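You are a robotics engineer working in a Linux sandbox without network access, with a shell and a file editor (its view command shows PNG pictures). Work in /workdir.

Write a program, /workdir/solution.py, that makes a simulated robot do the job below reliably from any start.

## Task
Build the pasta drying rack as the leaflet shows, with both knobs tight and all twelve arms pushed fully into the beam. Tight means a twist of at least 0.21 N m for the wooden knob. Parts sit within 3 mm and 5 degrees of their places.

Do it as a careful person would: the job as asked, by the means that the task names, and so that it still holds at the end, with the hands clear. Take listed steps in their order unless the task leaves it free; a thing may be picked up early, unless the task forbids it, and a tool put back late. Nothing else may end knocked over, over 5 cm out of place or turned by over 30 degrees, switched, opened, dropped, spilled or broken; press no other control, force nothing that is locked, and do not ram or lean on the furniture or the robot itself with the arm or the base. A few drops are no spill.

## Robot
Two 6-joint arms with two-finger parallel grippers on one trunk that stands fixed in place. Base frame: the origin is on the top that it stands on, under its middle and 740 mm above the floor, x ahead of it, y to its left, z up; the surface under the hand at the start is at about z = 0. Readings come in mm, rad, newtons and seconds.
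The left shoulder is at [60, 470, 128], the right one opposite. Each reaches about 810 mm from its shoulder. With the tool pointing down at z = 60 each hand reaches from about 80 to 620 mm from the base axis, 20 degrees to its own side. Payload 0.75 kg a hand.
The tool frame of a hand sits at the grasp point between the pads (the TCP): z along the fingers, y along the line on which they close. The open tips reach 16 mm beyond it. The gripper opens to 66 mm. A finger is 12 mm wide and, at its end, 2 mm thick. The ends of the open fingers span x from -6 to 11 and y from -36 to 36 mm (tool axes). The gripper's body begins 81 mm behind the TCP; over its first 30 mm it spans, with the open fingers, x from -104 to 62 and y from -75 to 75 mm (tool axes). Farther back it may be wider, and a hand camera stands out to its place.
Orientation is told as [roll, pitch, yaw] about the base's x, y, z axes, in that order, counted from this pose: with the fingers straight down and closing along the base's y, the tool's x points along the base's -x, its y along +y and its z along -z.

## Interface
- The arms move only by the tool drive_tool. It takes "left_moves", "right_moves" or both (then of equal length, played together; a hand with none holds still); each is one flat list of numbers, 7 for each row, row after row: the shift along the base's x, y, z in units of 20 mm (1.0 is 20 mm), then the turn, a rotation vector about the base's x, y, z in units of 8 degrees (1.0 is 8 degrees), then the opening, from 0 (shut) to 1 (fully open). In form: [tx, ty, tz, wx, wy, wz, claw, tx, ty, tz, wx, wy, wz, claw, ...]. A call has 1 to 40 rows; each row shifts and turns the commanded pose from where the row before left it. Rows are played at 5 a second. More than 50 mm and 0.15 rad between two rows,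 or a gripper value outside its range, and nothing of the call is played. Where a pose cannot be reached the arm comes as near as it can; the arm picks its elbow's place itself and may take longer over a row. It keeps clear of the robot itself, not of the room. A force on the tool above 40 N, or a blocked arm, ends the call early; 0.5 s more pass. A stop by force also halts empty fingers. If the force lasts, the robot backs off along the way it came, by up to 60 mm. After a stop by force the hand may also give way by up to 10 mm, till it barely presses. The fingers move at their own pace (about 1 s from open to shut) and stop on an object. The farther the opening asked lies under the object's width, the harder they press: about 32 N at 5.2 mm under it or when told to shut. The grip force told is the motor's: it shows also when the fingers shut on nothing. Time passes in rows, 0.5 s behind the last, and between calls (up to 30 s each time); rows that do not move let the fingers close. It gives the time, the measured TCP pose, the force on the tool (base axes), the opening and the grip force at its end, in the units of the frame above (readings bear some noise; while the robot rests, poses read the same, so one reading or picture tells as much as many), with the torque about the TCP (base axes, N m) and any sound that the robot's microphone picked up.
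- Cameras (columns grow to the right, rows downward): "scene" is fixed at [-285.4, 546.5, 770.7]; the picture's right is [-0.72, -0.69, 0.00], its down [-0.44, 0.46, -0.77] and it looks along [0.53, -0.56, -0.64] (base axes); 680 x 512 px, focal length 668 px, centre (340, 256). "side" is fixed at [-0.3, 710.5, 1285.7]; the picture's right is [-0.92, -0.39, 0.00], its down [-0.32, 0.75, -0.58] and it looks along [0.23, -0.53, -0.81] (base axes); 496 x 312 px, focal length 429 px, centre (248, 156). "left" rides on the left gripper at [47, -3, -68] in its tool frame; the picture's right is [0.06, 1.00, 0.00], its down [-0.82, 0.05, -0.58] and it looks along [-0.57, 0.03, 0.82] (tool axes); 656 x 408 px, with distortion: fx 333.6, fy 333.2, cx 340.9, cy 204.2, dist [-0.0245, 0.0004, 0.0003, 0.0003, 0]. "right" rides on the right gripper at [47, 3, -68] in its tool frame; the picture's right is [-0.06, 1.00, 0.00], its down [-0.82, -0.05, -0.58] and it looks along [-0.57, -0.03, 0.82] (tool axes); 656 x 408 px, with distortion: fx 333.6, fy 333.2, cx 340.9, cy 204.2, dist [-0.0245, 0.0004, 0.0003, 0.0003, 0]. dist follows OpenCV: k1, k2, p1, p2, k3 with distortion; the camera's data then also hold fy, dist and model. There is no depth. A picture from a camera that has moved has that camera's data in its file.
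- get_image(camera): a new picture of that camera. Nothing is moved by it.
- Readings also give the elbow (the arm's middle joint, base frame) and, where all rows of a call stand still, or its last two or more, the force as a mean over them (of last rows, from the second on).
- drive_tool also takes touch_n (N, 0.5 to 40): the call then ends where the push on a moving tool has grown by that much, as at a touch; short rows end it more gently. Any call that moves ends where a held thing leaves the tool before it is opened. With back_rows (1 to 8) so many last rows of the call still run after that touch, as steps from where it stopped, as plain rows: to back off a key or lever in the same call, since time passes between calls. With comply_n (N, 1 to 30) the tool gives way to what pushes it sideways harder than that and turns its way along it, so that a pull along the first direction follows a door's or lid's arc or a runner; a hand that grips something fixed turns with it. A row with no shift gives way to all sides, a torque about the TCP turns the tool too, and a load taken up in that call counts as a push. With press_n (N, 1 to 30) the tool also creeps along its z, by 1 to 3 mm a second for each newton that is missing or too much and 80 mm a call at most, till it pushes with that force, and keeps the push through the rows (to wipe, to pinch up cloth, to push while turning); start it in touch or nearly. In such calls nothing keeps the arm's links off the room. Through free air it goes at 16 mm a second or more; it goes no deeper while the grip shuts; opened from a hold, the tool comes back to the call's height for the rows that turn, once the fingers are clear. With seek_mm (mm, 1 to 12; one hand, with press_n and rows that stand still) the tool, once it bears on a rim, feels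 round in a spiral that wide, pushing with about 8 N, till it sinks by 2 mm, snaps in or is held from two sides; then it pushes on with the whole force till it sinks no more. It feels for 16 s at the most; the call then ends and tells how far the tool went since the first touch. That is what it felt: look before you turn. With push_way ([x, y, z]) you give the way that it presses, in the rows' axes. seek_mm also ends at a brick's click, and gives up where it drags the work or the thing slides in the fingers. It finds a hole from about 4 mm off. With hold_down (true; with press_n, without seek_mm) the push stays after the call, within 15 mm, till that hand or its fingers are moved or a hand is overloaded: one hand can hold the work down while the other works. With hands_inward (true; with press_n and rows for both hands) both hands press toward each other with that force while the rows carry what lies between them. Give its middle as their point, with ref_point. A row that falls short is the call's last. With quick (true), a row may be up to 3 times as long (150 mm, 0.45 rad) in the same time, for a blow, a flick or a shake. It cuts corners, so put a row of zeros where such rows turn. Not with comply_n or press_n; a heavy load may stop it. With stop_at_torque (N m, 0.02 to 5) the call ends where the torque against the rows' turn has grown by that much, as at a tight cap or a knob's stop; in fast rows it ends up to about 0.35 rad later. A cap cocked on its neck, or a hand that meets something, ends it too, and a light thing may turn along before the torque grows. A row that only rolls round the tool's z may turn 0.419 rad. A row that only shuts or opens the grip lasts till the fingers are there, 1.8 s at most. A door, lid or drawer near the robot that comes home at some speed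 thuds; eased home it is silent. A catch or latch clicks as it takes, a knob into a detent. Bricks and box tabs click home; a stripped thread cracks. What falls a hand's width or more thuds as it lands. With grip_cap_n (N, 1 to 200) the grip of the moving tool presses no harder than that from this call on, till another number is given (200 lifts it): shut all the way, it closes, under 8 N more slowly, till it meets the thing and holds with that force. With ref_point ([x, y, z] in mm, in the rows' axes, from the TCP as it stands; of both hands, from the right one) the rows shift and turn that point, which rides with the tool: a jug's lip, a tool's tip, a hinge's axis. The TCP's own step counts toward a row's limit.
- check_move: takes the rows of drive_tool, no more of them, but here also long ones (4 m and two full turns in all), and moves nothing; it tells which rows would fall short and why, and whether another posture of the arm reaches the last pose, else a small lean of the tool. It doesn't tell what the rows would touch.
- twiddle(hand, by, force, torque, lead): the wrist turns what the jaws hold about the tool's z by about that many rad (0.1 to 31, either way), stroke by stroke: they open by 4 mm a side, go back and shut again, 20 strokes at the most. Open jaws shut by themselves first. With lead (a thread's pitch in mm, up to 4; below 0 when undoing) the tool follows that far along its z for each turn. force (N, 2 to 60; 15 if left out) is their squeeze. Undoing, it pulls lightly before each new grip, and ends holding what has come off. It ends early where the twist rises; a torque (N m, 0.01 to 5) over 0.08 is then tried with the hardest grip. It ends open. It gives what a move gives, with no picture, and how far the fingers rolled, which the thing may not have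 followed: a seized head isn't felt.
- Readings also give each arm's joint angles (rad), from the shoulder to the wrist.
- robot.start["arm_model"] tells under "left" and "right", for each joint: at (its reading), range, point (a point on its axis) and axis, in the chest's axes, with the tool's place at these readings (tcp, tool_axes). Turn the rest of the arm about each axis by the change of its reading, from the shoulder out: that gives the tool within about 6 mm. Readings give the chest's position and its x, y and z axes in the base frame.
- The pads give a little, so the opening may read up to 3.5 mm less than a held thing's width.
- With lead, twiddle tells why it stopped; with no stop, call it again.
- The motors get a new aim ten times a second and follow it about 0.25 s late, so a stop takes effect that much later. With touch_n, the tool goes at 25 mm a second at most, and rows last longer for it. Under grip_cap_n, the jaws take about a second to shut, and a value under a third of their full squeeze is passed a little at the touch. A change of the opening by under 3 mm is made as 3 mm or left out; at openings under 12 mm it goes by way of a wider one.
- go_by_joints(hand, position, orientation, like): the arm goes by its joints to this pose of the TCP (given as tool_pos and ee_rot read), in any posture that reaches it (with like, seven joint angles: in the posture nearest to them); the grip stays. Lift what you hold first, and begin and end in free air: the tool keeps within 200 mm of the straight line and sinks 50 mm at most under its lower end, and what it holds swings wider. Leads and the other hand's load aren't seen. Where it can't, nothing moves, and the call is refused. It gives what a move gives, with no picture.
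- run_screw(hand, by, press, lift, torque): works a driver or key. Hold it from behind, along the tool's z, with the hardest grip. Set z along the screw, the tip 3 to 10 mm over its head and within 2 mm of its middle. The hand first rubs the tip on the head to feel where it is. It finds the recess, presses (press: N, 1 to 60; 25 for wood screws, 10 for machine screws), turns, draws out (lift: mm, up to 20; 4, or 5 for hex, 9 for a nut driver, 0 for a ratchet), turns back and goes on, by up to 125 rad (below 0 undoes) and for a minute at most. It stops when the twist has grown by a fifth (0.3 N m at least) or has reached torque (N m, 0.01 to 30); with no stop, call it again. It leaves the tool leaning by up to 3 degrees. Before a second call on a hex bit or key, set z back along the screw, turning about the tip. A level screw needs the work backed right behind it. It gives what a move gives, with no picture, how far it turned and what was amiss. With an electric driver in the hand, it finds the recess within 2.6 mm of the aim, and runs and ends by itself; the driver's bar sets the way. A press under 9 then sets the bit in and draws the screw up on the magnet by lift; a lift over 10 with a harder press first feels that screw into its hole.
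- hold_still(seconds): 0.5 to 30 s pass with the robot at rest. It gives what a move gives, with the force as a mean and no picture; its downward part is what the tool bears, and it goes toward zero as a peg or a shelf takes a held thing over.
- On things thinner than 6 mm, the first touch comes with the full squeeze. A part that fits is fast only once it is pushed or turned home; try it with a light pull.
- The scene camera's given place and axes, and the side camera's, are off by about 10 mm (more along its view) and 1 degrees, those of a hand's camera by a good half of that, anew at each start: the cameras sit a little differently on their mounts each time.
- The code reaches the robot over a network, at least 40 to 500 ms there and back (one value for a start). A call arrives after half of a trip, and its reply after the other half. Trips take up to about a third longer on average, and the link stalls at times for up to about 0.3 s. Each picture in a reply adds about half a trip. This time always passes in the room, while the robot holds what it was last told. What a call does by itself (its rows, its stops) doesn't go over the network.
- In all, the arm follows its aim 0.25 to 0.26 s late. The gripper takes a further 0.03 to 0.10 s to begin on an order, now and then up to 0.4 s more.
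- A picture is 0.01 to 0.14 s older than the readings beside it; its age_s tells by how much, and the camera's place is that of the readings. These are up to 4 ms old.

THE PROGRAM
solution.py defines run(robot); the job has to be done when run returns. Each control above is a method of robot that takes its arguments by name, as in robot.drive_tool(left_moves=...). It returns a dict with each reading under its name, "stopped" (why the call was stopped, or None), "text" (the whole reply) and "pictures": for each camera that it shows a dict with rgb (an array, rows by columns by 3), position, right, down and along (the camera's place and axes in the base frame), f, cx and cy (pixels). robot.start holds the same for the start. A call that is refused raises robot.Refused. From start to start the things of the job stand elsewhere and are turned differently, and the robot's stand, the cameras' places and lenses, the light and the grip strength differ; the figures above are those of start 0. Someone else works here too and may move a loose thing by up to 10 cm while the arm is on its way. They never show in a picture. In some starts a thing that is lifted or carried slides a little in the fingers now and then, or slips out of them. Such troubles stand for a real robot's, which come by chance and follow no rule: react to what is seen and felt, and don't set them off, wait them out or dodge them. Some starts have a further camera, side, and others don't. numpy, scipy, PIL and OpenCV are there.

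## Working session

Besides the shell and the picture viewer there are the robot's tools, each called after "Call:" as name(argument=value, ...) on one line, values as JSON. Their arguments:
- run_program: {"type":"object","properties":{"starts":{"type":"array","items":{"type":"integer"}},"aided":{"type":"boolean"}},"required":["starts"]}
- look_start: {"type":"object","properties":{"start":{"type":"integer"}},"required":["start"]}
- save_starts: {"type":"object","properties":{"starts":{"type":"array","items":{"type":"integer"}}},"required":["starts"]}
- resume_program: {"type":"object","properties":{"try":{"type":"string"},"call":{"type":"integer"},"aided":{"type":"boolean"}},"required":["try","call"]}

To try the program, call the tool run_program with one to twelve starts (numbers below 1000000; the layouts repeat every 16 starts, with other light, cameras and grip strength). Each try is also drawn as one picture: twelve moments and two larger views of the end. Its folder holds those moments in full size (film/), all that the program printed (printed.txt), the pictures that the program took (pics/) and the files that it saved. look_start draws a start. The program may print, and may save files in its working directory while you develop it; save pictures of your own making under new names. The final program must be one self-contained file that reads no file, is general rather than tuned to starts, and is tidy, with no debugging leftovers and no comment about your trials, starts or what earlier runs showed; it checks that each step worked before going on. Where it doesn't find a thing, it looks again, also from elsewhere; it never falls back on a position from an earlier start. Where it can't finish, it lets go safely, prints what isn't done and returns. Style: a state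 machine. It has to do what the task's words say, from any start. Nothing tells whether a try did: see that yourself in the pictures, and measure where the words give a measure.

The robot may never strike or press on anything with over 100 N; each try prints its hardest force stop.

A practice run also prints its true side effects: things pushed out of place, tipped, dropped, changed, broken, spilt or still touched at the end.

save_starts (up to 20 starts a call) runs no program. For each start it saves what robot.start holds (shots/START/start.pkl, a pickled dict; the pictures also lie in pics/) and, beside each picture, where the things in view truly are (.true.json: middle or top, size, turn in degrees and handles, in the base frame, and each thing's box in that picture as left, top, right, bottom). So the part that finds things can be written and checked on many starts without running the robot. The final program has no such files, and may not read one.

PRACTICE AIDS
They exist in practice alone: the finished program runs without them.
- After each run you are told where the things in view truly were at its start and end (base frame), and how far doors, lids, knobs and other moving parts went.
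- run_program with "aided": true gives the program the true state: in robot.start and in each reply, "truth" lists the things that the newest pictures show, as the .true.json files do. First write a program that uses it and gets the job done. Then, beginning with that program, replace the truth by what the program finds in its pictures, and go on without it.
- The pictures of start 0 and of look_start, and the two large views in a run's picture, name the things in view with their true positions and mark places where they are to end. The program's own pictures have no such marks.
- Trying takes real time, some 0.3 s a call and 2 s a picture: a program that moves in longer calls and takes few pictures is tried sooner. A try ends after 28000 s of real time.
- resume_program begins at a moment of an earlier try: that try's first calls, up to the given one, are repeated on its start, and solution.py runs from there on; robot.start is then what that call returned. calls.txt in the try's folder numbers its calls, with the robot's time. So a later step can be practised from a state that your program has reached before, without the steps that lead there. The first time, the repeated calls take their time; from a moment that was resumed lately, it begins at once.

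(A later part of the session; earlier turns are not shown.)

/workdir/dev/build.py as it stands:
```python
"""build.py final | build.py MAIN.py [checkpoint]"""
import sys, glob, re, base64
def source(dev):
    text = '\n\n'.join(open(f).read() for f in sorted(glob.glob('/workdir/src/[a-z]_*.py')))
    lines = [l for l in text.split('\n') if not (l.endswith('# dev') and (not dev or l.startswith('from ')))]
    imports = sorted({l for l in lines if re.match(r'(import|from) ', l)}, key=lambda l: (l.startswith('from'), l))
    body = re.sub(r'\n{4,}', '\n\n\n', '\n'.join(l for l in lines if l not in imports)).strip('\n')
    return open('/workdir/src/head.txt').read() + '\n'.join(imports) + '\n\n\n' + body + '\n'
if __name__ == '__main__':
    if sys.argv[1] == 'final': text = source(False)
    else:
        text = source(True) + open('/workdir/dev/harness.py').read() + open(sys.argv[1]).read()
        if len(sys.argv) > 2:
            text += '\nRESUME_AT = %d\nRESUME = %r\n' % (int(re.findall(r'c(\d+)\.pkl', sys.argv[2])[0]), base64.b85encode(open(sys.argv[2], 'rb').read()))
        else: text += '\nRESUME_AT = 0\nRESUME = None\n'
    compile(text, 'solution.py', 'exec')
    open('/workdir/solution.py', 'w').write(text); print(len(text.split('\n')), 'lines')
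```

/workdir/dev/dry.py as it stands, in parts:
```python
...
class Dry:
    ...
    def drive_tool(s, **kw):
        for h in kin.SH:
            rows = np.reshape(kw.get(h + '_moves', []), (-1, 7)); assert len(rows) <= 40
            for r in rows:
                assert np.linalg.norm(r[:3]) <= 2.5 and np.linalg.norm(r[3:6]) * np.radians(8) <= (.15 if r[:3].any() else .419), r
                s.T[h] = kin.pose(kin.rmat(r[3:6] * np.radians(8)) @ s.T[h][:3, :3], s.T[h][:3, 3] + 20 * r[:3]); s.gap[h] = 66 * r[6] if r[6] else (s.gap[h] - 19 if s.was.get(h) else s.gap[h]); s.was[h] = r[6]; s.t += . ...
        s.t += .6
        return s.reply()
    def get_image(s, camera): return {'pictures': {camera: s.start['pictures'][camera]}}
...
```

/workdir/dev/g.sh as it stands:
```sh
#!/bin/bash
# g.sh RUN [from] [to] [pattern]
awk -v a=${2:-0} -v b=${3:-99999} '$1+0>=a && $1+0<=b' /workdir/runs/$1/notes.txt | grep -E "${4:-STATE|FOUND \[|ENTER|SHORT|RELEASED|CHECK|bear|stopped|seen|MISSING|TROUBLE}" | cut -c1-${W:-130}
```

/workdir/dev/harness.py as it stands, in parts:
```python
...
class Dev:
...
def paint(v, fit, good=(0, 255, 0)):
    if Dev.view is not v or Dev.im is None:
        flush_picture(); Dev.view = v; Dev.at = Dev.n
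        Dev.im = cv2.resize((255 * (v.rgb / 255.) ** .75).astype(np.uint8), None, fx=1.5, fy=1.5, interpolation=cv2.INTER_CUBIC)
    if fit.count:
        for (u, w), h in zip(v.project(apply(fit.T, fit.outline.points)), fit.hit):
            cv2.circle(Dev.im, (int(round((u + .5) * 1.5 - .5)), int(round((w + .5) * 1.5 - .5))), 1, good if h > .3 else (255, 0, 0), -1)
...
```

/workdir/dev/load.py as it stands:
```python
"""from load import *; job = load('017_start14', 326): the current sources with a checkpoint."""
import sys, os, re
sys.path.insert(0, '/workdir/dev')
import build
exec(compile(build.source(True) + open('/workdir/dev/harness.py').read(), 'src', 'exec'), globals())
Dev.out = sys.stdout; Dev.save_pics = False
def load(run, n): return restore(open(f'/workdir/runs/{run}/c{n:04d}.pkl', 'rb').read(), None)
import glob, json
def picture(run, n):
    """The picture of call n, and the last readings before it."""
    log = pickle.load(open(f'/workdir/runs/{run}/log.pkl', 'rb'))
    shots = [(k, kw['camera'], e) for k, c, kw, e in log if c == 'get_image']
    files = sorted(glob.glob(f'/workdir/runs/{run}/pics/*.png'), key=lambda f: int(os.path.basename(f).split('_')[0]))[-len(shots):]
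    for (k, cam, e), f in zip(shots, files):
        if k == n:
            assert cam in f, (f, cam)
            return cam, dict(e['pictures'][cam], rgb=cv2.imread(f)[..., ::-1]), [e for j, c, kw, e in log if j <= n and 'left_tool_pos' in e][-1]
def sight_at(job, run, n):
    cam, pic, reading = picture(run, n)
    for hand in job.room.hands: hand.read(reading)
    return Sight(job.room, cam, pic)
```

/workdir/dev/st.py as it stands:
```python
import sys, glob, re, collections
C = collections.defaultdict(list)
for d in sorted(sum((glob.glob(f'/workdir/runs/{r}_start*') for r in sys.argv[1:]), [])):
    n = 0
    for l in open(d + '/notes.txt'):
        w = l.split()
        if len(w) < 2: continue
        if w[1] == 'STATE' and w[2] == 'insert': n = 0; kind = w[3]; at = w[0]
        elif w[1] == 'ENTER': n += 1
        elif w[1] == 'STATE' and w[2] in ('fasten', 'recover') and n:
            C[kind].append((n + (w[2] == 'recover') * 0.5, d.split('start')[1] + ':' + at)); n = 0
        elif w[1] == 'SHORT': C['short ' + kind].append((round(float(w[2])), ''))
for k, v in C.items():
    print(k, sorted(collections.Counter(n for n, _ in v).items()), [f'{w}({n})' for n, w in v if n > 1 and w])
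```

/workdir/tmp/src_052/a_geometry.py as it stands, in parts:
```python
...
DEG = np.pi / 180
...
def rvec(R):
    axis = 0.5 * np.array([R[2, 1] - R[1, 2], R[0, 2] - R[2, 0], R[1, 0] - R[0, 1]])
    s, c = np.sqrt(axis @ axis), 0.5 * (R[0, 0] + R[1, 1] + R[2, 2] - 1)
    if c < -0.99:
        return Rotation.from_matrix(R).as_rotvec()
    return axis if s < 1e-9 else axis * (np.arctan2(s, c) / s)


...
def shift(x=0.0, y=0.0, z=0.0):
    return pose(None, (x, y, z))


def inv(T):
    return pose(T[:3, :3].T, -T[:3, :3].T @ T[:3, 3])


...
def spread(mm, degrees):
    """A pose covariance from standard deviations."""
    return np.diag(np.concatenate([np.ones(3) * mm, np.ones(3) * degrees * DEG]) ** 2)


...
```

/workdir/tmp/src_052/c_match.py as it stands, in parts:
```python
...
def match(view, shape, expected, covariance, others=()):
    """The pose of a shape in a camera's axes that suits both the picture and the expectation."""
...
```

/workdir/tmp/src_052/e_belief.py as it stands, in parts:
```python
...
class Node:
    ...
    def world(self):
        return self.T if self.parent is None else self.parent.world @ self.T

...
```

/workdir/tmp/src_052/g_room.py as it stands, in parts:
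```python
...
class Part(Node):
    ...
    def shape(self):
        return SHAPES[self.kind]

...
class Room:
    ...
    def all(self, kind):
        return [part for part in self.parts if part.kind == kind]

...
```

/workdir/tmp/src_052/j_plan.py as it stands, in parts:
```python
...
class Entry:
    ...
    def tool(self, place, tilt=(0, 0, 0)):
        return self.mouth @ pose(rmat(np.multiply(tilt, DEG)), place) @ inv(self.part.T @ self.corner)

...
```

```bash
cd /workdir && sed -n 105,120p src/b_shapes.py; python3 - <<'E'
import cv2, numpy as np
d='runs/052_start80/'
ims=[cv2.resize(cv2.imread(d+f),(656,408),interpolation=cv2.INTER_AREA) for f in ('v0369_left.jpg','v0447_right.jpg','v0463_left.jpg')]
f=cv2.imread(d+'film/08_821s.png'); print(f.shape); h,w=f.shape[:2]
ims.append(cv2.resize(f[int(.1*h):int(.7*h),int(.15*w):int(.15*w)+int(.6*h*656/408)],(656,408)))
cv2.imwrite('tmp/m.png',np.vstack([np.hstack(ims[:2]),np.hstack(ims[2:])]))
E
```

```text
    return s


def knob_shape():
    s = Shape()
    s.rods.append((-11 * EZ, 11 * EZ, 14.0))
    s.cones += [(-11 * EZ, 9.5 * EZ, 14.0, 14.0), (11.5 * EZ, 16.8 * EZ, 13.2, 7.0)]
    s.ring(-11 * EZ, -EZ, 13.9)
    s.ring(-11 * EZ, -EZ, 4.2, hole=True)
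    for z, radius, slopes in ((9.5, 14.0, (0, 22)), (11.5, 13.2, (22, 49)), (16.8, 7.0, (49, 90))):
        s.ring(z * EZ, EZ, radius, slopes)
    return s


def arm_shape():
    s = Shape()
(400, 640, 3)
```

View /workdir/tmp/m.png

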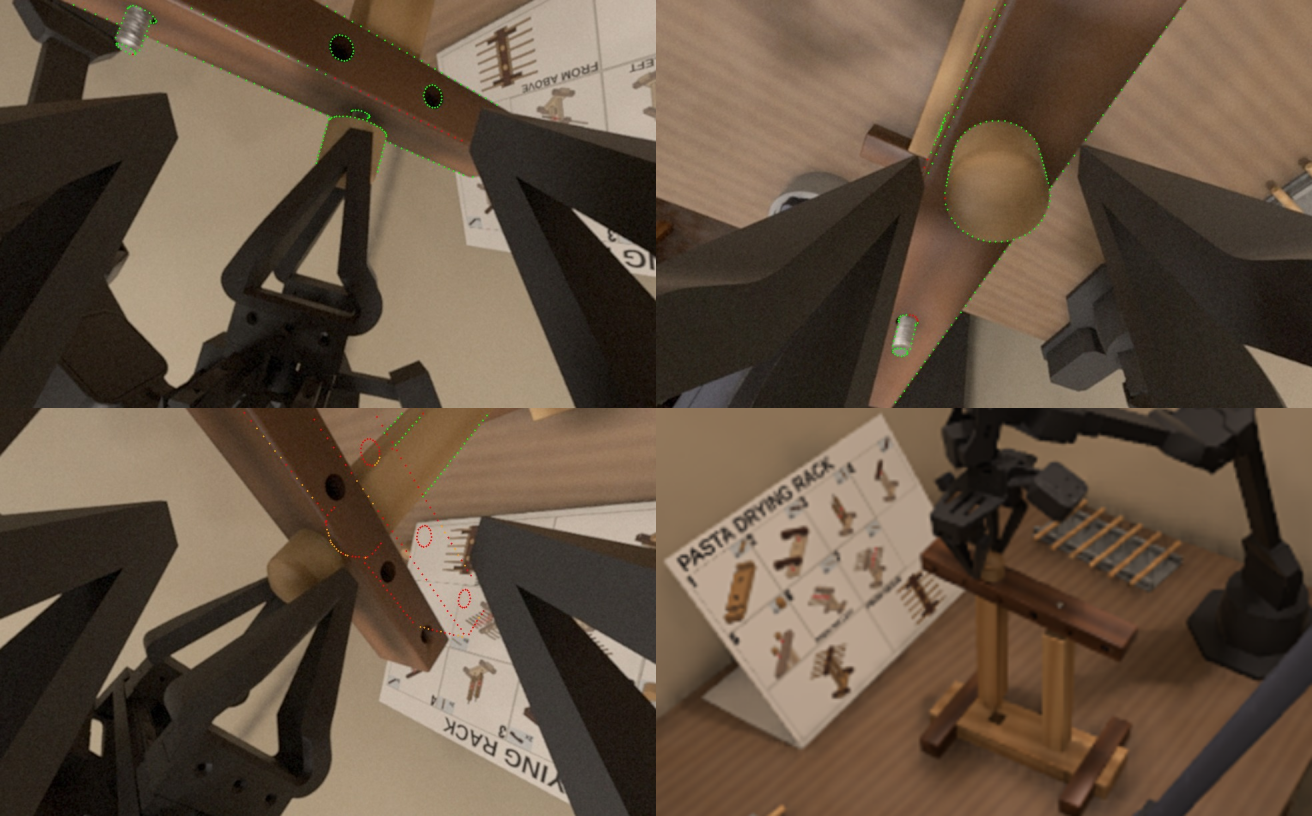

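```bash
cd /workdir && sed -n 457,465p runs/052_start80/calls.txt | cut -c1-150; python3 - <<'E'
import pickle
log=pickle.load(open('runs/052_start80/log.pkl','rb'))
calls=[kw for k,c,kw,e in log if k in (459,460,461,462)]
open('solution.py','w').write('''
CALLS=%r
def run(robot):
    robot.get_image(camera='left')
    for kw in CALLS:
        r=robot.drive_tool(**kw); print(r['right_tool_pos'], r['right_finger_gap'], [l for l in r['text'].split('\\n') if 'sound' in l])
        robot.get_image(camera='left'); robot.get_image(camera='right')
'''%calls)
for k,c,kw,e in log:
    if k in (458,459,460,461,462): print(k,[l for l in e['text'].split('\n') if not l.startswith(('left_','right_','chest'))])
E
```

```text
457 807.8 s drive_tool
458 809.0 s drive_tool
459 810.6 s drive_tool
460 811.8 s drive_tool
461 813.6 s drive_tool
462 815.9 s drive_tool
463 816.2 s get_image
464 820.6 s drive_tool
465 825.0 s drive_tool
458 ['clock: 809.0', "right joints allow a turn about the tool's z of: [5.061, -0.873]"]
459 ['clock: 810.6', "right joints allow a turn about the tool's z of: [5.061, -0.873]"]
460 ['clock: 811.8', "right joints allow a turn about the tool's z of: [5.061, -0.873]"]
461 ['clock: 813.6', "right joints allow a turn about the tool's z of: [5.061, -0.873]"]
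462 ['clock: 815.9', "left joints allow a turn about the tool's z of: [3.491, -2.618]"]
```

Call:
resume_program(try="052_start80", call=458)

```text
start 80: the program ran to its end; ended at 820 s after 13 calls; force stops 0; side effects: none; picture: runs/053_start80/film.png
truly, at the start (base frame, mm): rack base middle [322.0, -143.0, 15.0], turned 87.0 degrees; cross foot middle [303.0, 68.0, 15.0], turned -2.0 degrees; rack post middle [274.0, -33.0, 15.0], turned -79.0 degrees; cross foot middle [272.0, -328.0, 15.0], turned -5.0 degrees; rack post middle [293.0, -223.0, 15.0], turned -88.0 degrees; rack beam middle [328.0, 127.0, 13.0], turned -90.0 degrees; drying arm middle [228.0, 275.0, 19.0], turned -95.0 degrees; drying arm middle [268.0, 272.0, 19.0], turned -95.0 degrees; drying arm middle [307.0, 269.0, 19.0], turned -95.0 degrees; drying arm middle [347.0, 265.0, 19.0], turned -95.0 degrees; drying arm middle [387.0, 262.0, 19.0], turned -95.0 degrees; drying arm middle [427.0, 258.0, 19.0], turned -95.0 degrees; drying arm middle [266.0, -516.0, 19.0], turned -96.0 degrees; drying arm middle [306.0, -520.0, 19.0], turned -96.0 degrees; drying arm middle [346.0, -523.0, 19.0], turned -96.0 degrees; drying arm middle [385.0, -527.0, 19.0], turned -96.0 degrees
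truly, at the end (base frame, mm): rack base middle [233.0, -82.0, 15.0], turned 95.0 degrees; cross foot middle [128.0, -92.0, 15.0], turned -85.0 degrees; rack post middle [278.0, -78.0, 139.0], turned 5.0 degrees; cross foot middle [338.0, -73.0, 15.0], turned 95.0 degrees; rack post middle [187.0, -86.0, 139.0], turned -85.0 degrees; rack beam middle [233.0, -83.0, 243.0], turned -85.0 degrees; drying arm middle [228.0, 275.0, 19.0], turned -95.0 degrees; drying arm middle [268.0, 272.0, 19.0], turned -95.0 degrees; drying arm middle [307.0, 269.0, 19.0], turned -95.0 degrees; drying arm middle [347.0, 265.0, 19.0], turned -95.0 degrees; drying arm middle [387.0, 262.0, 19.0], turned -95.0 degrees; drying arm middle [427.0, 258.0, 19.0], turned -95.0 degrees; drying arm middle [266.0, -516.0, 19.0], turned -96.0 degrees; drying arm middle [306.0, -520.0, 19.0], turned -96.0 degrees; drying arm middle [346.0, -523.0, 19.0], turned -96.0 degrees; drying arm middle [385.0, -527.0, 19.0], turned -96.0 degrees
[276.7, -75.0, 278.6] 26.0 []
[277.1, -75.1, 278.7] 42.1 []
[277.5, -74.3, 303.6] 42.1 []
[277.5, -74.1, 303.8] 42.1 []
```

```bash
cd /workdir && ls runs/053_start80/pics | grep png | tr '\n' ' '; python3 - <<'E'
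import pickle, cv2, glob, numpy as np
log=pickle.load(open('runs/052_start80/log.pkl','rb'))
for k,c,kw,e in log:
    if 457<=k<=464 and 'right_tool_pos' in e: print(k,e['right_tool_pos'],e['right_ee_rot'],e['right_ft_force'],e['right_finger_gap'],e['right_gripper_force'], e['left_tool_pos'], e['left_ee_rot'])
fs=sorted(glob.glob('runs/053_start80/pics/*.png'))[-9:]
ims=[cv2.imread(fs[i]) for i in (1,3,4,5,6,7)]
cv2.imwrite('tmp/m.png',(255*(np.vstack([np.hstack(ims[i:i+2]) for i in (0,2,4)])/255.)**.7).astype(np.uint8))
E
```

```text
508_left.png 510_left.png 511_right.png 513_left.png 514_right.png 516_left.png 517_right.png 519_left.png 520_right.png 457 [277.2, -74.4, 278.6] [-0.028, 0.011, -3.047] [1.3, 0.6, 0.6] 26.0 27.8 [242.6, 6.9, 294.1] [-0.41, -0.736, -0.756]
458 [277.2, -74.3, 278.6] [-0.028, 0.009, -3.075] [1.7, 0.5, 0.4] 26.0 27.9 [242.6, 6.9, 294.1] [-0.41, -0.736, -0.756]
459 [276.7, -75.3, 279.8] [-0.024, 0.007, -3.075] [-8.4, -14.6, -8.5] 26.0 28.0 [242.6, 6.9, 294.1] [-0.41, -0.736, -0.756]
460 [275.9, -74.1, 279.8] [-0.028, 0.011, -3.074] [-0.2, 0.4, -1.6] 42.0 0.1 [242.6, 6.9, 294.1] [-0.41, -0.736, -0.756]
461 [276.6, -72.9, 301.2] [-0.021, 0.005, -3.077] [-8.1, -17.2, -13.9] 42.1 0.0 [242.6, 6.9, 294.1] [-0.41, -0.736, -0.756]
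462 [276.8, -72.7, 302.4] [-0.023, 0.007, -3.077] [-6.9, -12.5, -10.2] 42.1 0.0 [245.1, 6.0, 308.8] [-0.698, -0.442, -0.374]
464 [276.9, -72.6, 302.8] [-0.025, 0.009, -3.077] [-4.4, -9.3, -6.7] 42.1 0.1 [310.6, 533.9, 312.2] [0.0, -0.246, 0.251]
```

View /workdir/tmp/m.png

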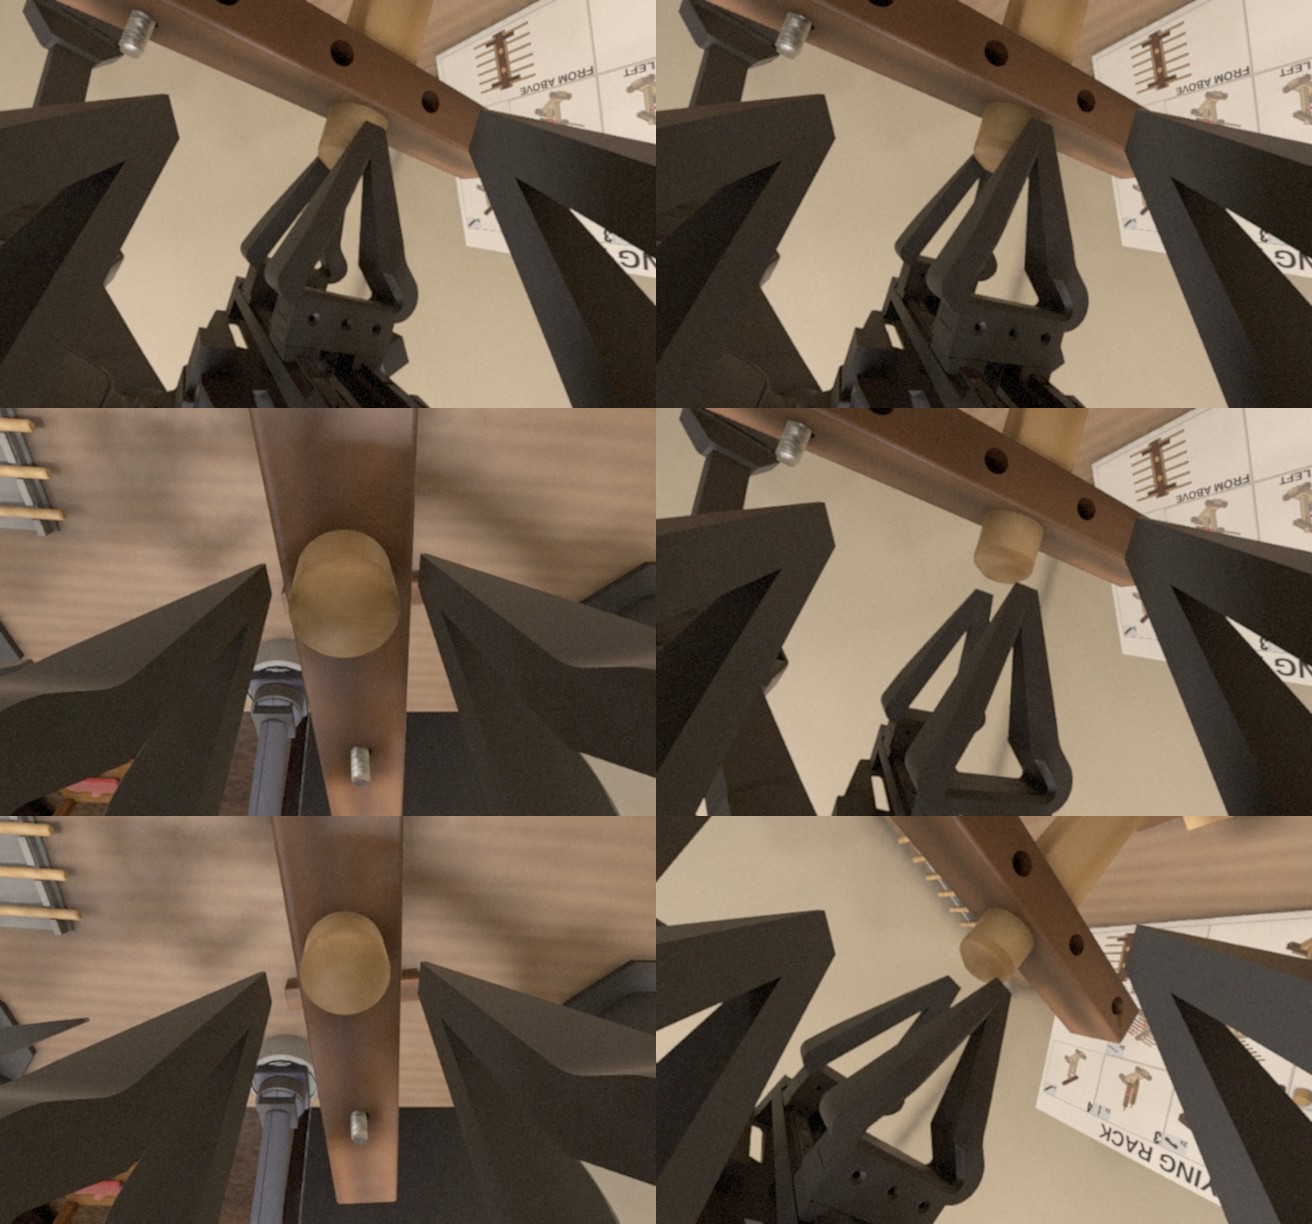

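```bash
cd /workdir/dev && cat > t73.py <<'E'
from load import *
run='052_start80'
job=load(run,461); room=job.room
beam,=room.all('beam'); knob=job.seat.part
ims=[]
for n in (463,466):
    s=sight_at(job,run,n); cam=s.camera.world
    for part in (beam,knob,*room.all('post')):
        best=max((match(s,part.shape,inv(cam)@shift(0,y,z)@part.world,spread(5,4)) for y in (0,10,20) for z in (0,8,16,22)),key=lambda f:f.score)
        W=cam@best.T; paint(s,best)
        print(n,part.kind,best.count,'s%.2f p%.2f'%(best.support,best.proof),(W[:3,3]-part.place).round(1),(rvec(W[:3,:3]@part.world[:3,:3].T)/DEG).round(1))
    print(room.hands[1].tool.place, knob.place)
    ims.append(Dev.im[...,::-1].copy())
cv2.imwrite('/workdir/tmp/m.png',np.vstack(ims))
E
python3 t73.py
```

```text
463 beam 206 s0.87 p0.85 [-0.6 -4.6 18. ] [-4.6 -5.  -1.6]
463 knob 34 s1.00 p1.00 [-4.2 -1.8 21.9] [-1.9 -3.2 -0.1]
463 post 162 s0.74 p0.54 [ 5.2 -3.3 15. ] [ 3.4 -0.9 -1.3]
463 post 0 s0.00 p0.00 [ 0. -0.  0.] [-0. -0. -0.]
[280.76 -80.77 301.71] [282.59 -83.33 266.96]
466 beam 271 s0.87 p0.88 [-1.5 -3.  18.6] [-4.1 -4.7 -1.6]
466 knob 69 s1.00 p1.00 [-4.2 -0.6 21.3] [-3.9 -4.5 -0.1]
466 post 137 s0.68 p0.40 [ 7.6 -3.3 28. ] [ 1.6 -4.5 -2.2]
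466 post 85 s0.65 p0.39 [-2.3  6.4 17.5] [3.  0.2 0.4]
[ 286.4  -143.22  327.16] [282.59 -83.33 266.96]
```

View /workdir/tmp/m.png

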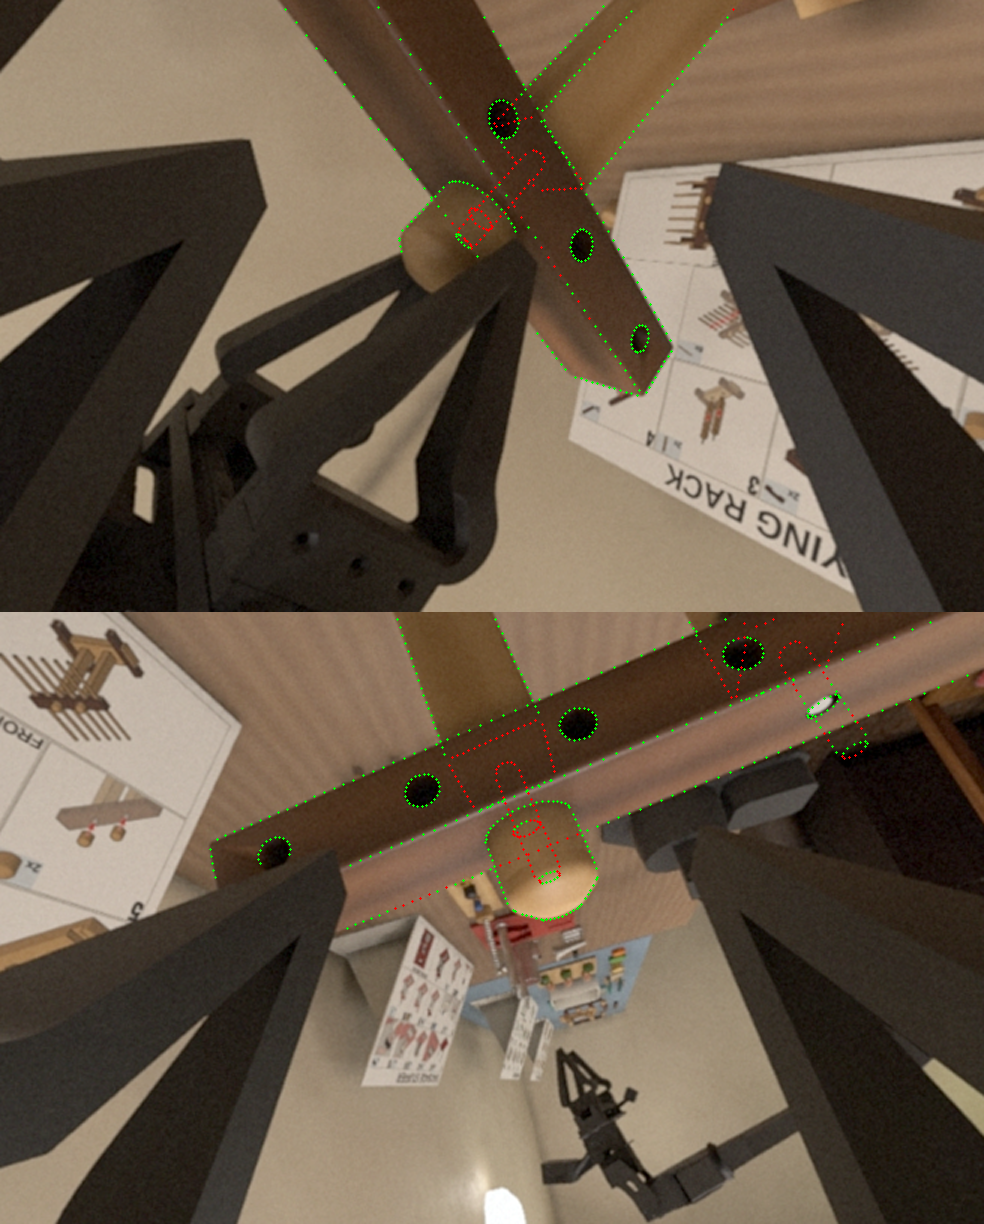

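```bash
cd /workdir && ls dev tmp | tr '\n' ' ' | cut -c1-2500; echo; for f in dev/e*.py; do echo "$f: $(grep -m1 -E '^"""|^#' $f | cut -c1-140) $(grep -c . $f)"; done; ls runs | tr '\n' ' ' | sed 's/_start/:/g' | cut -c1-900
```

```text
dev: build.py crop.py dry.py e1.py e10.py e11.py e12.py e13.py e14.py e15.py e16.py e17.py e18.py e19.py e2.py e20.py e21.py e22.py e23.py e24.py e25.py e26.py e27.py e28.py e3.py e4.py e5.py e6.py e7.py e8.py e9.py edit.py entry.py g.sh harness.py kin.py load.py m.py mont.py notes.py replay.py st.py t.py t1.py t10.py t11.py t12.py t13.py t14.py t15.py t16.py t17.py t18.py t19.py t2.py t20.py t21.py t22.py t23.py t26.py t27.py t28.py t29.py t3.py t30.py t31.py t32.py t33.py t34.py t35.py t36.py t37.py t38.py t39.py t4.py t40.py t41.py t42.py t43.py t44.py t45.py t46.py t47.py t48.py t49.py t5.py t50.py t51.py t52.py t53.py t54.py t55.py t56.py t57.py t58.py t59.py t6.py t60.py t61.py t62.py t63.py t64.py t65.py t66.py t67.py t68.py t69.py t7.py t70.py t71.py t72.py t73.py t8.py t9.py tr.py up.py util.py ver.py  tmp: a.png after.txt armdata.pkl armpose.pkl b.png before.txt bound.pkl dry ed.py ed1.py ed10.py ed9.py fits.pkl fits0.pkl fits1.pkl m.jpg m.png m0.png m1.png m2.jpg o.pkl o1 o2 src_038 src_039 src_042 src_047 src_048 src_049 src_051 src_052 src_before_sm t70a.pkl t70b.pkl ver_038_start16.pkl ver_038_start17.pkl ver_038_start18.pkl ver_038_start19.pkl ver_038_start20.pkl ver_038_start21.pkl ver_038_start22.pkl ver_038_start23.pkl ver_038_start24.pkl ver_038_start25.pkl ver_038_start27.pkl ver_039_start28.pkl ver_039_start29.pkl ver_039_start30.pkl ver_039_start31.pkl 

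dev/e1.py:  56
dev/e10.py:  32
dev/e11.py:  38
dev/e12.py:  10
dev/e13.py:  23
dev/e14.py:  9
dev/e15.py:  25
dev/e16.py:  15
dev/e17.py:  10
dev/e18.py:  12
dev/e19.py:  29
dev/e2.py:  60
dev/e20.py:  35
dev/e21.py:  23
dev/e22.py:  41
dev/e23.py:  36
dev/e24.py:  8
dev/e25.py:  15
dev/e26.py:  4
dev/e27.py:  20
dev/e28.py:  55
dev/e3.py:  40
dev/e4.py:  33
dev/e5.py:  28
dev/e6.py:  19
dev/e7.py:  23
dev/e8.py:  31
dev/e9.py: """, """        cost = np.full(len(stack), np.inf) 28
dev/edit.py:  7
dev/entry.py:  25
002:0 003:1 003:12 003:3 003:6 004:10 005:14 005:5 006:14 006:5 007:14 008:14 009:14 010:14 011:14 012:14 013:14 014:14 015:0 015:1 015:14 015:5 016:14 017:14 018:14 019:14 020:14 021:14 022:14 023:14 024:14 025:14 026:14 027:14 028:14 029:14 030:14 031:14 032:14 033:14 034:14 035:14 036:14 037:14 038:16 038:17 038:18 038:19 038:20 038:21 038:22 038:23 038:24 038:25 038:26 038:27 039:28 039:29 039:30 039:31 040:31 041:28 042:32 042:33 042:34 042:35 042:36 042:37 042:38 042:39 042:40 042:41 042:42 042:43 043:42 044:42 045:40 046:40 047:44 047:45 047:46 047:47 047:48 047:49 047:50 047:51 047:55 047:56 047:58 047:59 048:16 048:17 048:18 048:19 048:20 048:21 048:22 048:23 048:24 048:25 048:26 048:27 049:20 049:21 049:22 049:23 049:24 049:25 049:26 049:27 049:28 049:29 049:30 049:31 050:52 050:53 050:54 050:57 050:60 050:61 050:62 050:63 050:64 050:65 050:66 050:67 051:68 051:69 051:70 051:71
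```

```bash
cd /workdir; grep -l "'arm'" dev/e*.py; for r in 008 009 010 011 012 013 014 016 017 018 019 020 021 022 023 024 025 026 027 028 029 030 031 032 033 034 035 036 037; do f=$(ls -d runs/${r}_*|head -1); echo "$r: $(head -c 160 $f/printed.txt 2>/dev/null | tr '\n' '|')"; done
```

```text
dev/e10.py
dev/e11.py
dev/e16.py
dev/e19.py
dev/e20.py
dev/e21.py
dev/e22.py
dev/e23.py
dev/e24.py
dev/e4.py
dev/e9.py
dev/entry.py
008: calls 173 real 170 s, cpu 12 s|
009: calls 70 real 31 s, cpu 4 s|
010: calls 207 real 192 s, cpu 5 s|
011: calls 165 real 336 s, cpu 16 s|
012: calls 170 real 203 s, cpu 14 s|
013: calls 137 real 66 s, cpu 1 s|
014: calls 173 real 235 s, cpu 14 s|
016: aceback (most recent call last):|  File "solution.py", line 1871, in run|    main(robot, restore(base64.b85decode(RESUME), robot) if RESUME else None)|    ~~~~^
017: calls 326 real 292 s, cpu 21 s|
018: calls 368 real 100 s, cpu 7 s|
019: calls 372 real 149 s, cpu 2 s|
020: calls 461 real 214 s, cpu 6 s|
021: calls 19 real 85 s, cpu 1 s|
022: calls 474 real 199 s, cpu 8 s|
023: calls 558 real 404 s, cpu 24 s|
024: calls 598 real 435 s, cpu 11 s|
025: calls 624 real 55 s, cpu 3 s|
026: calls 635 real 26 s, cpu 3 s|
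027: calls 755 real 394 s, cpu 24 s|
028: ^^^^^^^^^^^^^^^^^^^^^^^^^^^^^^^^^^^^^^^^^^^|  File "solution.py", line 2192, in main|    self.steer({h: h.aims([h.course], F * ways[h], spots[h]) for h in T}, 0
029: Traceback (most recent call last):|  File "solution.py", line 2164, in run|    main(robot, restore(base64.b85decode(RESUME), robot) if RESUME else None)|    ~~~
030: calls 805 real 104 s, cpu 4 s|
031: 85decode(RESUME), robot) if RESUME else None)|    ~~~~^^^^^^^^^^^^^^^^^^^^^^^^^^^^^^^^^^^^^^^^^^^^^^^^^^^^^^^^^^^^^^^^^^^^^|  File "solution.py", line 2191, in 
032: calls 788 real 91 s, cpu 4 s|
033: calls 802 real 141 s, cpu 4 s|
034: calls 789 real 57 s, cpu 2 s|
035: Given up, since no hand can take the arm. Not fitted: 7 x arm.|calls 794 real 110 s, cpu 17 s|
036: Given up, since the arm does not go home. Not fitted: 5 x arm.|calls 901 real 371 s, cpu 25 s|
037: Given up, since no hand can take the arm. Not fitted: 1 x arm.|calls 1128 real 638 s, cpu 55 s|
```

```bash
cd /workdir && cat dev/e22.py; echo ------; cat dev/e23.py; echo -----; for r in 030 032 033 034; do echo == $r; grep -v 'follow\|picture\|settle\|residual\|drive_tool' runs/${r}_start14/notes.txt | cut -c1-150 | tail -14; done
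```

```text
def main(robot, job):
    self = job; left, right = self.room.hands; beam, = self.room.all('beam')
    seats_ = [s for s in self.seats if s.kind == 'arm' and s.part]; seat = seats_[3]; part = seat.part
    def measure():
        for s in seats_: self.belief.reset(s.part, s.T @ shift(-66) @ pose(ry(2.2 * DEG)) @ shift(66), about(shift(-66), spread((2, .3, .3), 1.5)), beam)
        left.opening = OPEN
        for w in ([0.6, -1, -.5], [-0.6, -1, -.5]):
            self.face(left, part.place, 190, way=unit(w)); self.unsettle(); self.look(left, beam)
        for s in seats_: say('AT', six(between(s.T, s.part.T)))
    measure()
    way = beam.world[:3, :3] @ seat.way
    def tool(point, way, lean, spot):
        return pose(frame(np.sin(lean * DEG) * way - np.cos(lean * DEG) * EZ, np.cross(EZ, way)), point) @ shift(*-np.array(spot))
    spots = {left: (-4.3, 0, 8), right: (3, 0, 9)}; ways = {left: way, right: -way}
    def poses():
        rs = [pose(frame(-EZ, s * way), apply(beam.world, (seat.T[0, 3] + 19, 0, 0))) @ shift(-3, 0, -9) for s in (1, -1)]
        return {left: tool(apply(part.world, (75, 0, 0)), way, 21, spots[left]), right: max(rs, key=lambda T: leeway(right.posture(T)))}
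    T = poses()
    right.opening = OPEN; self.go(right, right.posture(T[right] @ shift(z=-50))); self.look(right, beam)
    self.go(left, left.posture(shift(*(-25 * way)) @ T[left] @ shift(z=-25))); self.look(left, beam)
    T = poses()
    self.glide(right, T[right], .2); self.settle(right, T[right], 1.0); self.grip(right, 0)
    self.grip(left, 3); self.settle(left, shift(*(-3 * way)) @ T[left], 1.0)
    checkpoint(self)
    C = dict(T)
    def ramp(forces):
        for F in forces:
            self.steer({h: h.aims([h.posture(C[h])], F * ways[h], spots[h]) for h in T}, 0.15)
            d = {h: apply(h.tool.world, spots[h]) - apply(T[h], spots[h]) for h in T}
            common = (d[left] + d[right]) @ way / 2
            for h in T:
                turn = rvec(T[h][:3, :3].T @ h.tool.world[:3, :3])
                C[h] = shift(*(-0.7 * (d[h] + (common - d[h] @ way) * way))) @ C[h] @ shift(*spots[h]) @ pose(rmat(-0.6 * turn)) @ shift(*-np.array(spots[h]))
            say('AT', F, d[left], d[right], '%.1f' % ((d[left] - d[right]) @ way), left.force, right.force)
    try:
        ramp(range(1, 32, 2)); robot.get_image(camera='left'); robot.get_image(camera='right'); ramp(range(28, -1, -2))
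    except Trouble as t: say('AT', t)
    self.ease(left, right)
    self.press(left, shift(*(-30 * way)) @ left.tool.world, speed=.2)
    self.ease(right); self.settle(right, T[right], 1.0); self.grip(right, OPEN); self.glide(right, T[right] @ shift(z=-60))
    self.rest(right); measure()
------
def main(robot, job):
    self = job; left, right = self.room.hands; beam, = self.room.all('beam')
    seats_ = [s for s in self.seats if s.kind == 'arm' and s.part]; seat = seats_[3]; part = seat.part
    def measure():
        for s in seats_: self.belief.reset(s.part, s.T @ shift(-66) @ pose(ry(2.2 * DEG)) @ shift(66), about(shift(-66), spread((2, .3, .3), 1.5)), beam)
        left.opening = OPEN
        for w in ([0.6, -1, -.5], [-0.6, -1, -.5]):
            self.face(left, part.place, 190, way=unit(w)); self.unsettle(); self.look(left, beam)
        for s in seats_: say('AT', six(between(s.T, s.part.T)))
    way = beam.world[:3, :3] @ seat.way
    def tool(point, way, lean, spot):
        return pose(frame(np.sin(lean * DEG) * way - np.cos(lean * DEG) * EZ, np.cross(EZ, way)), point) @ shift(*-np.array(spot))
    spots = {left: (-4.3, 0, 8), right: (3, 0, 9)}; ways = {left: way, right: -way}
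    def poses():
        rs = [pose(frame(-EZ, s * way), apply(beam.world, (seat.T[0, 3] + 19, 0, 0))) @ shift(-3, 0, -9) for s in (1, -1)]
        return {left: tool(apply(part.world, (75, 0, 0)), way, 21, spots[left]), right: max(rs, key=lambda T: leeway(right.posture(T)))}
    T = poses()
    C = dict(T)
    def ramp(forces):
        for F in forces:
            self.steer({h: h.aims([h.posture(C[h])], F * ways[h], spots[h]) for h in T}, 0.15)
            d = {h: apply(h.tool.world, spots[h]) - apply(T[h], spots[h]) for h in T}
            common = (d[left] + d[right]) @ way / 2
            for h in T:
                turn = rvec(T[h][:3, :3].T @ h.tool.world[:3, :3])
                C[h] = shift(*(-0.15 * (d[h] + (common - d[h] @ way) * way))) @ C[h] @ shift(*spots[h]) @ pose(rmat(-0.1 * turn)) @ shift(*-np.array(spots[h]))
            say('AT', F, d[left], d[right], '%.1f' % ((d[left] - d[right]) @ way), left.force, right.force)
            if max(norm(left.force), norm(right.force)) > 36 and forces[1] > forces[0]: break
        return F
    try:
        F = ramp(np.arange(1, 32, 1.5)); robot.hold_still(seconds=2); robot.get_image(camera='left'); robot.get_image(camera='right'); ramp(np.arange(F - 2, -1, -3))
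    except Trouble as t: say('AT', t)
    self.ease(left, right)
    self.press(left, shift(*(-30 * way)) @ left.tool.world, speed=.2)
    self.ease(right); self.settle(right, T[right], 1.0); self.grip(right, OPEN); self.glide(right, T[right] @ shift(z=-60))
    self.rest(right); measure()
-----
== 030
759 AT [-0.2 -1.5 -5.5 | -0.0 4.2 -1.0]
759 AT [-0.1 -1.4 -4.9 | -0.0 3.9 -1.0]
759 AT [-0.5 -1.4 -5.1 | -0.0 4.5 -1.4]
759 AT [0.4 -0.6 -4.4 | -0.0 3.7 -0.5]
759 AT [-1.5 1.7 -3.1 | 0.0 2.7 1.5]
776 AT 3 [-0.2   1.07  2.06] [ 5.63 -2.28  1.31] 3.3 [-2.9 13.4  0.1] [ -3.4 -13.9  -2. ]
777 AT 6 [-0.36 -0.98  2.89] [5.17 0.94 5.77] -1.9 [-1.  14.2  2.7] [  0.5 -18.1   0.1]
778 AT 9 [-1.26 -4.75  3.8 ] [-4.11 11.36 10.38] -16.1 [-2.3 16.8 -1.1] [ -2.9 -20.9  -3.2]
779 AT 11 [-2.19 -7.55  4.71] [-9.6  20.04 15.72] -27.6 [ 2.6 12.7  2.1] [  2.8 -16.    2.9]
791 AT [-0.1 -0.8 -3.9 | -0.0 3.3 -0.7]
791 AT [-0.1 -1.0 -3.7 | -0.0 3.3 -0.9]
791 AT [-1.3 -1.9 -3.7 | -0.0 3.3 -1.7]
791 AT [0.5 -0.3 -4.6 | -0.0 4.0 -0.4]
791 AT [-1.0 -0.2 -2.7 | -0.0 2.3 -0.2]
== 032
759 AT [-1.4 -2.7 -2.3 | -0.1 2.2 -2.3]
759 AT [1.1 -0.9 -3.0 | -0.0 2.7 -0.8]
759 AT [1.5 1.2 -2.8 | 0.0 2.4 1.1]
772 AT 1 [2.22 0.05 3.17] [-0.6  -0.53  0.43] -0.2 [-5.9 13.6 -3.3] [ 9.  12.6  6.1]
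773 AT 3 [3.13 0.26 2.69] [ 0.11 -0.24  0.52] -0.1 [-1.7 11.9  5.5] [ -4.5 -18.6   0.6]
774 AT 5 [2.78 0.11 2.46] [-0.02 -0.03  0.45] 0.2 [ 0.7 13.5  9.5] [ 6.9 -2.7 13.9]
775 AT 7 [1.89 0.24 2.15] [-0.39  0.53  0.31] 0.6 [ 2.5 16.1 13.4] [ -4.6 -28.4   0.3]
776 AT 9 [0.6  0.37 1.86] [-0.35  1.79  0.51] 1.6 [-5.5 33.6  2.2] [  8.1 -13.9  14.6]
777 AT stopped in row 4 (left hand): the force on the tool passed its limit at 40 N (the readings are from after the stop); the commanded pose is now 
788 AT [-0.0 1.1 -2.7 | 0.0 2.4 0.9]
788 AT [-0.1 2.1 -2.8 | 0.0 2.6 1.5]
788 AT [0.3 0.9 -2.8 | 0.0 2.5 0.4]
788 AT [1.7 2.5 -2.8 | 0.1 2.5 2.0]
788 AT [0.9 3.6 -2.8 | 0.1 2.4 2.9]
== 033
779 AT 4.0 [ 1.31 -3.27  0.46] [-6.35  5.32  1.97] 9.4 [ 6.4 -3.1  0.8] [10.6 10.7 11.1]
780 AT 5.5 [-2.41 -6.    2.75] [-9.08  9.14  2.15] 15.8 [-1.   9.4 -3.8] [ -2.2 -13.9   0.5]
781 AT 7.0 [ -6.12 -12.63   2.33] [-13.75  14.     1.73] 27.3 [-2.4 10.5 -4.9] [ -4.7 -18.    0.6]
782 AT 8.5 [ -7.48 -15.7    3.31] [-15.65  17.01   1.73] 33.4 [-1.7  9.7 -4.8] [ -3.6 -16.2  -0.8]
783 AT 10.0 [ -9.35 -19.89   3.71] [-18.26  19.93   1.84] 40.6 [-3.1 10.7 -5.4] [ -1.3 -12.5   1.5]
784 AT 11.5 [-13.45 -25.16   4.62] [-24.32  26.82   1.59] 52.9 [-2.9 10.3 -5.8] [ -1.6 -11.9   1. ]
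785 AT 13.0 [-13.03 -27.15   5.39] [-25.34  30.26   1.49] 58.5 [-2.5 10.  -4.1] [ -3.5 -17.6   0.7]
786 AT 14.5 [-14.93 -31.65   5.9 ] [-30.13  34.71   1.4 ] 67.7 [-3.5  9.8 -5.5] [ -1.8 -15.4   0.8]
787 AT stopped in row 1 (left hand): the arm was blocked (hand on something outside); the commanded pose is now the measured one
802 AT [-0.0 -3.3 -2.2 | -0.1 2.0 -2.8]
802 AT [0.0 -2.5 -1.8 | -0.1 1.7 -2.1]
802 AT [4.6 -3.1 -1.9 | -0.1 1.6 -2.4]
802 AT [-1.6 0.5 -5.7 | 0.0 5.1 0.7]
802 AT [4.4 3.6 -1.9 | 0.1 1.7 2.9]
== 034
772 AT 1.0 [1.74 0.61 3.43] [-0.81 -0.76  0.86] -1.1 [-5.1 12.4 -4.3] [ 1.3 -2.  -0.3]
773 AT 2.5 [2.07 0.34 3.41] [-0.75 -0.92  0.72] -1.0 [-5.2 15.5 -1.9] [ 0.4 -9.1 -0.7]
774 AT 4.0 [ 2.87 -0.31  3.15] [-0.6  -1.39  0.82] -0.7 [-2.1 12.7  5.6] [ -3.2 -17.9  -0.6]
775 AT 5.5 [ 2.67 -0.62  2.96] [-0.38 -1.09  0.74] -0.2 [ 2.8 10.3 10.5] [ -3.7 -23.7  -0.4]
776 AT 7.0 [ 1.96 -0.15  2.76] [-0.07 -0.52  0.74] -0.2 [ 2.  16.   9.7] [ -0.3 -21.6   4. ]
777 AT 8.5 [ 1.28 -0.22  2.63] [-0.   -0.1   0.83] 0.3 [ 0.5 20.2  8.2] [ -1.2 -28.8   1.7]
778 AT stopped in row 4 (right hand): the force on the tool passed its limit at 40 N (the readings are from after the stop); the commanded pose is now
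789 AT [-0.1 1.2 -3.7 | 0.0 3.3 1.0]
789 AT [-0.1 2.1 -4.0 | 0.0 3.7 1.5]
789 AT [-0.1 0.6 -4.2 | 0.0 3.7 0.2]
789 AT [-0.1 1.9 -4.2 | 0.0 3.7 1.5]
789 AT [0.6 2.8 -4.3 | 0.1 3.7 2.2]
```

```bash
cd /workdir && python3 dev/st.py 052 2>&1 | cut -c1-200 | tail -25; echo; W=110 dev/g.sh 052_start82 0 2000 'STATE (insert|fetch|recover|set).* arm 1[56]|TROUBLE' ; W=110 dev/g.sh 052_start84 0 2000 'STATE.* knob 5|TROUBLE|ENTER knob|CHECK knob' | grep -v 'choose'
```

```text
foot [(1.0, 24)] []
short post [(-6, 1), (-5, 1), (-3, 1), (-1, 5), (0, 6), (1, 3), (2, 1), (3, 2), (4, 1), (5, 1), (6, 1), (8, 1)] []
post [(1.0, 24)] []
short beam [(-1, 1), (0, 2), (1, 6), (2, 3)] []
beam [(1.0, 9), (2.0, 3)] ['80:264(2.0)', '84:292(2.0)', '87:261(2.0)']
knob [(1.0, 19), (2.0, 4), (3.0, 1)] ['80:338(2.0)', '83:432(2.0)', '85:299(2.0)', '88:288(3.0)', '89:338(2.0)']
arm [(1.0, 128), (2.0, 4), (4.5, 2)] ['81:873(2.0)', '82:954(4.5)', '82:1067(4.5)', '84:993(2.0)', '86:657(2.0)', '86:915(2.0)']

53 TROUBLE the post is not where it was
119 TROUBLE the post is not where it was
944 STATE fetch arm 15
954 STATE insert arm 15
1044 TROUBLE the arm does not go in
1044 STATE recover arm 15
1058 STATE fetch arm 15
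1067 STATE insert arm 15
1158 TROUBLE the arm does not go in
1158 STATE recover arm 15
1174 STATE fetch arm 15
1183 STATE insert arm 15
1216 STATE fetch arm 16
1225 STATE insert arm 16
59 TROUBLE stopped in row 6 (right hand): the held thing left the tool; the commanded pose is now the measured
340 STATE fetch knob 5
350 STATE insert knob 5
366 ENTER knob [-0.4 -0.9 -5.4 | 0.1 -0.7 0.8]
366 STATE fasten knob 5
378 TROUBLE the fingers did not close on the knob
378 STATE recover knob 5
384 STATE check knob 5
386 CHECK knob False [0.0 0.0 0.0 | 0.0 0.0 0.0] short 0.0 +- 4.1 False
389 CHECK knob False [0.0 0.0 0.0 | 0.0 0.0 0.0] short 0.0 +- 4.1 False
392 CHECK knob False [0.0 0.0 5.6 | 0.0 0.0 0.0] short 5.6 +- 4.1 False
395 CHECK knob False [0.0 0.0 5.6 | 0.0 0.0 0.0] short 5.6 +- 4.1 False
395 TROUBLE the knob is not in its seat
395 STATE recover knob 5
398 STATE search knob 5
400 STATE search knob 5
402 STATE search knob 5
405 STATE search knob 5
407 STATE fetch knob 5
416 STATE insert knob 5
431 ENTER knob [-0.8 -0.3 -6.6 | 0.2 -0.7 0.3]
431 STATE fasten knob 5
516 STATE check knob 5
518 CHECK knob True [-0.2 -0.0 -0.7 | 0.2 0.0 -0.0] short -0.7 +- 0.5 p1.00 e9.00
580 ENTER knob [-0.4 0.3 -5.4 | 0.4 -0.2 -0.3]
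689 CHECK knob True [0.3 -0.0 -0.2 | 0.0 -0.6 0.0] short -0.2 +- 0.6 p0.98 e9.00
```

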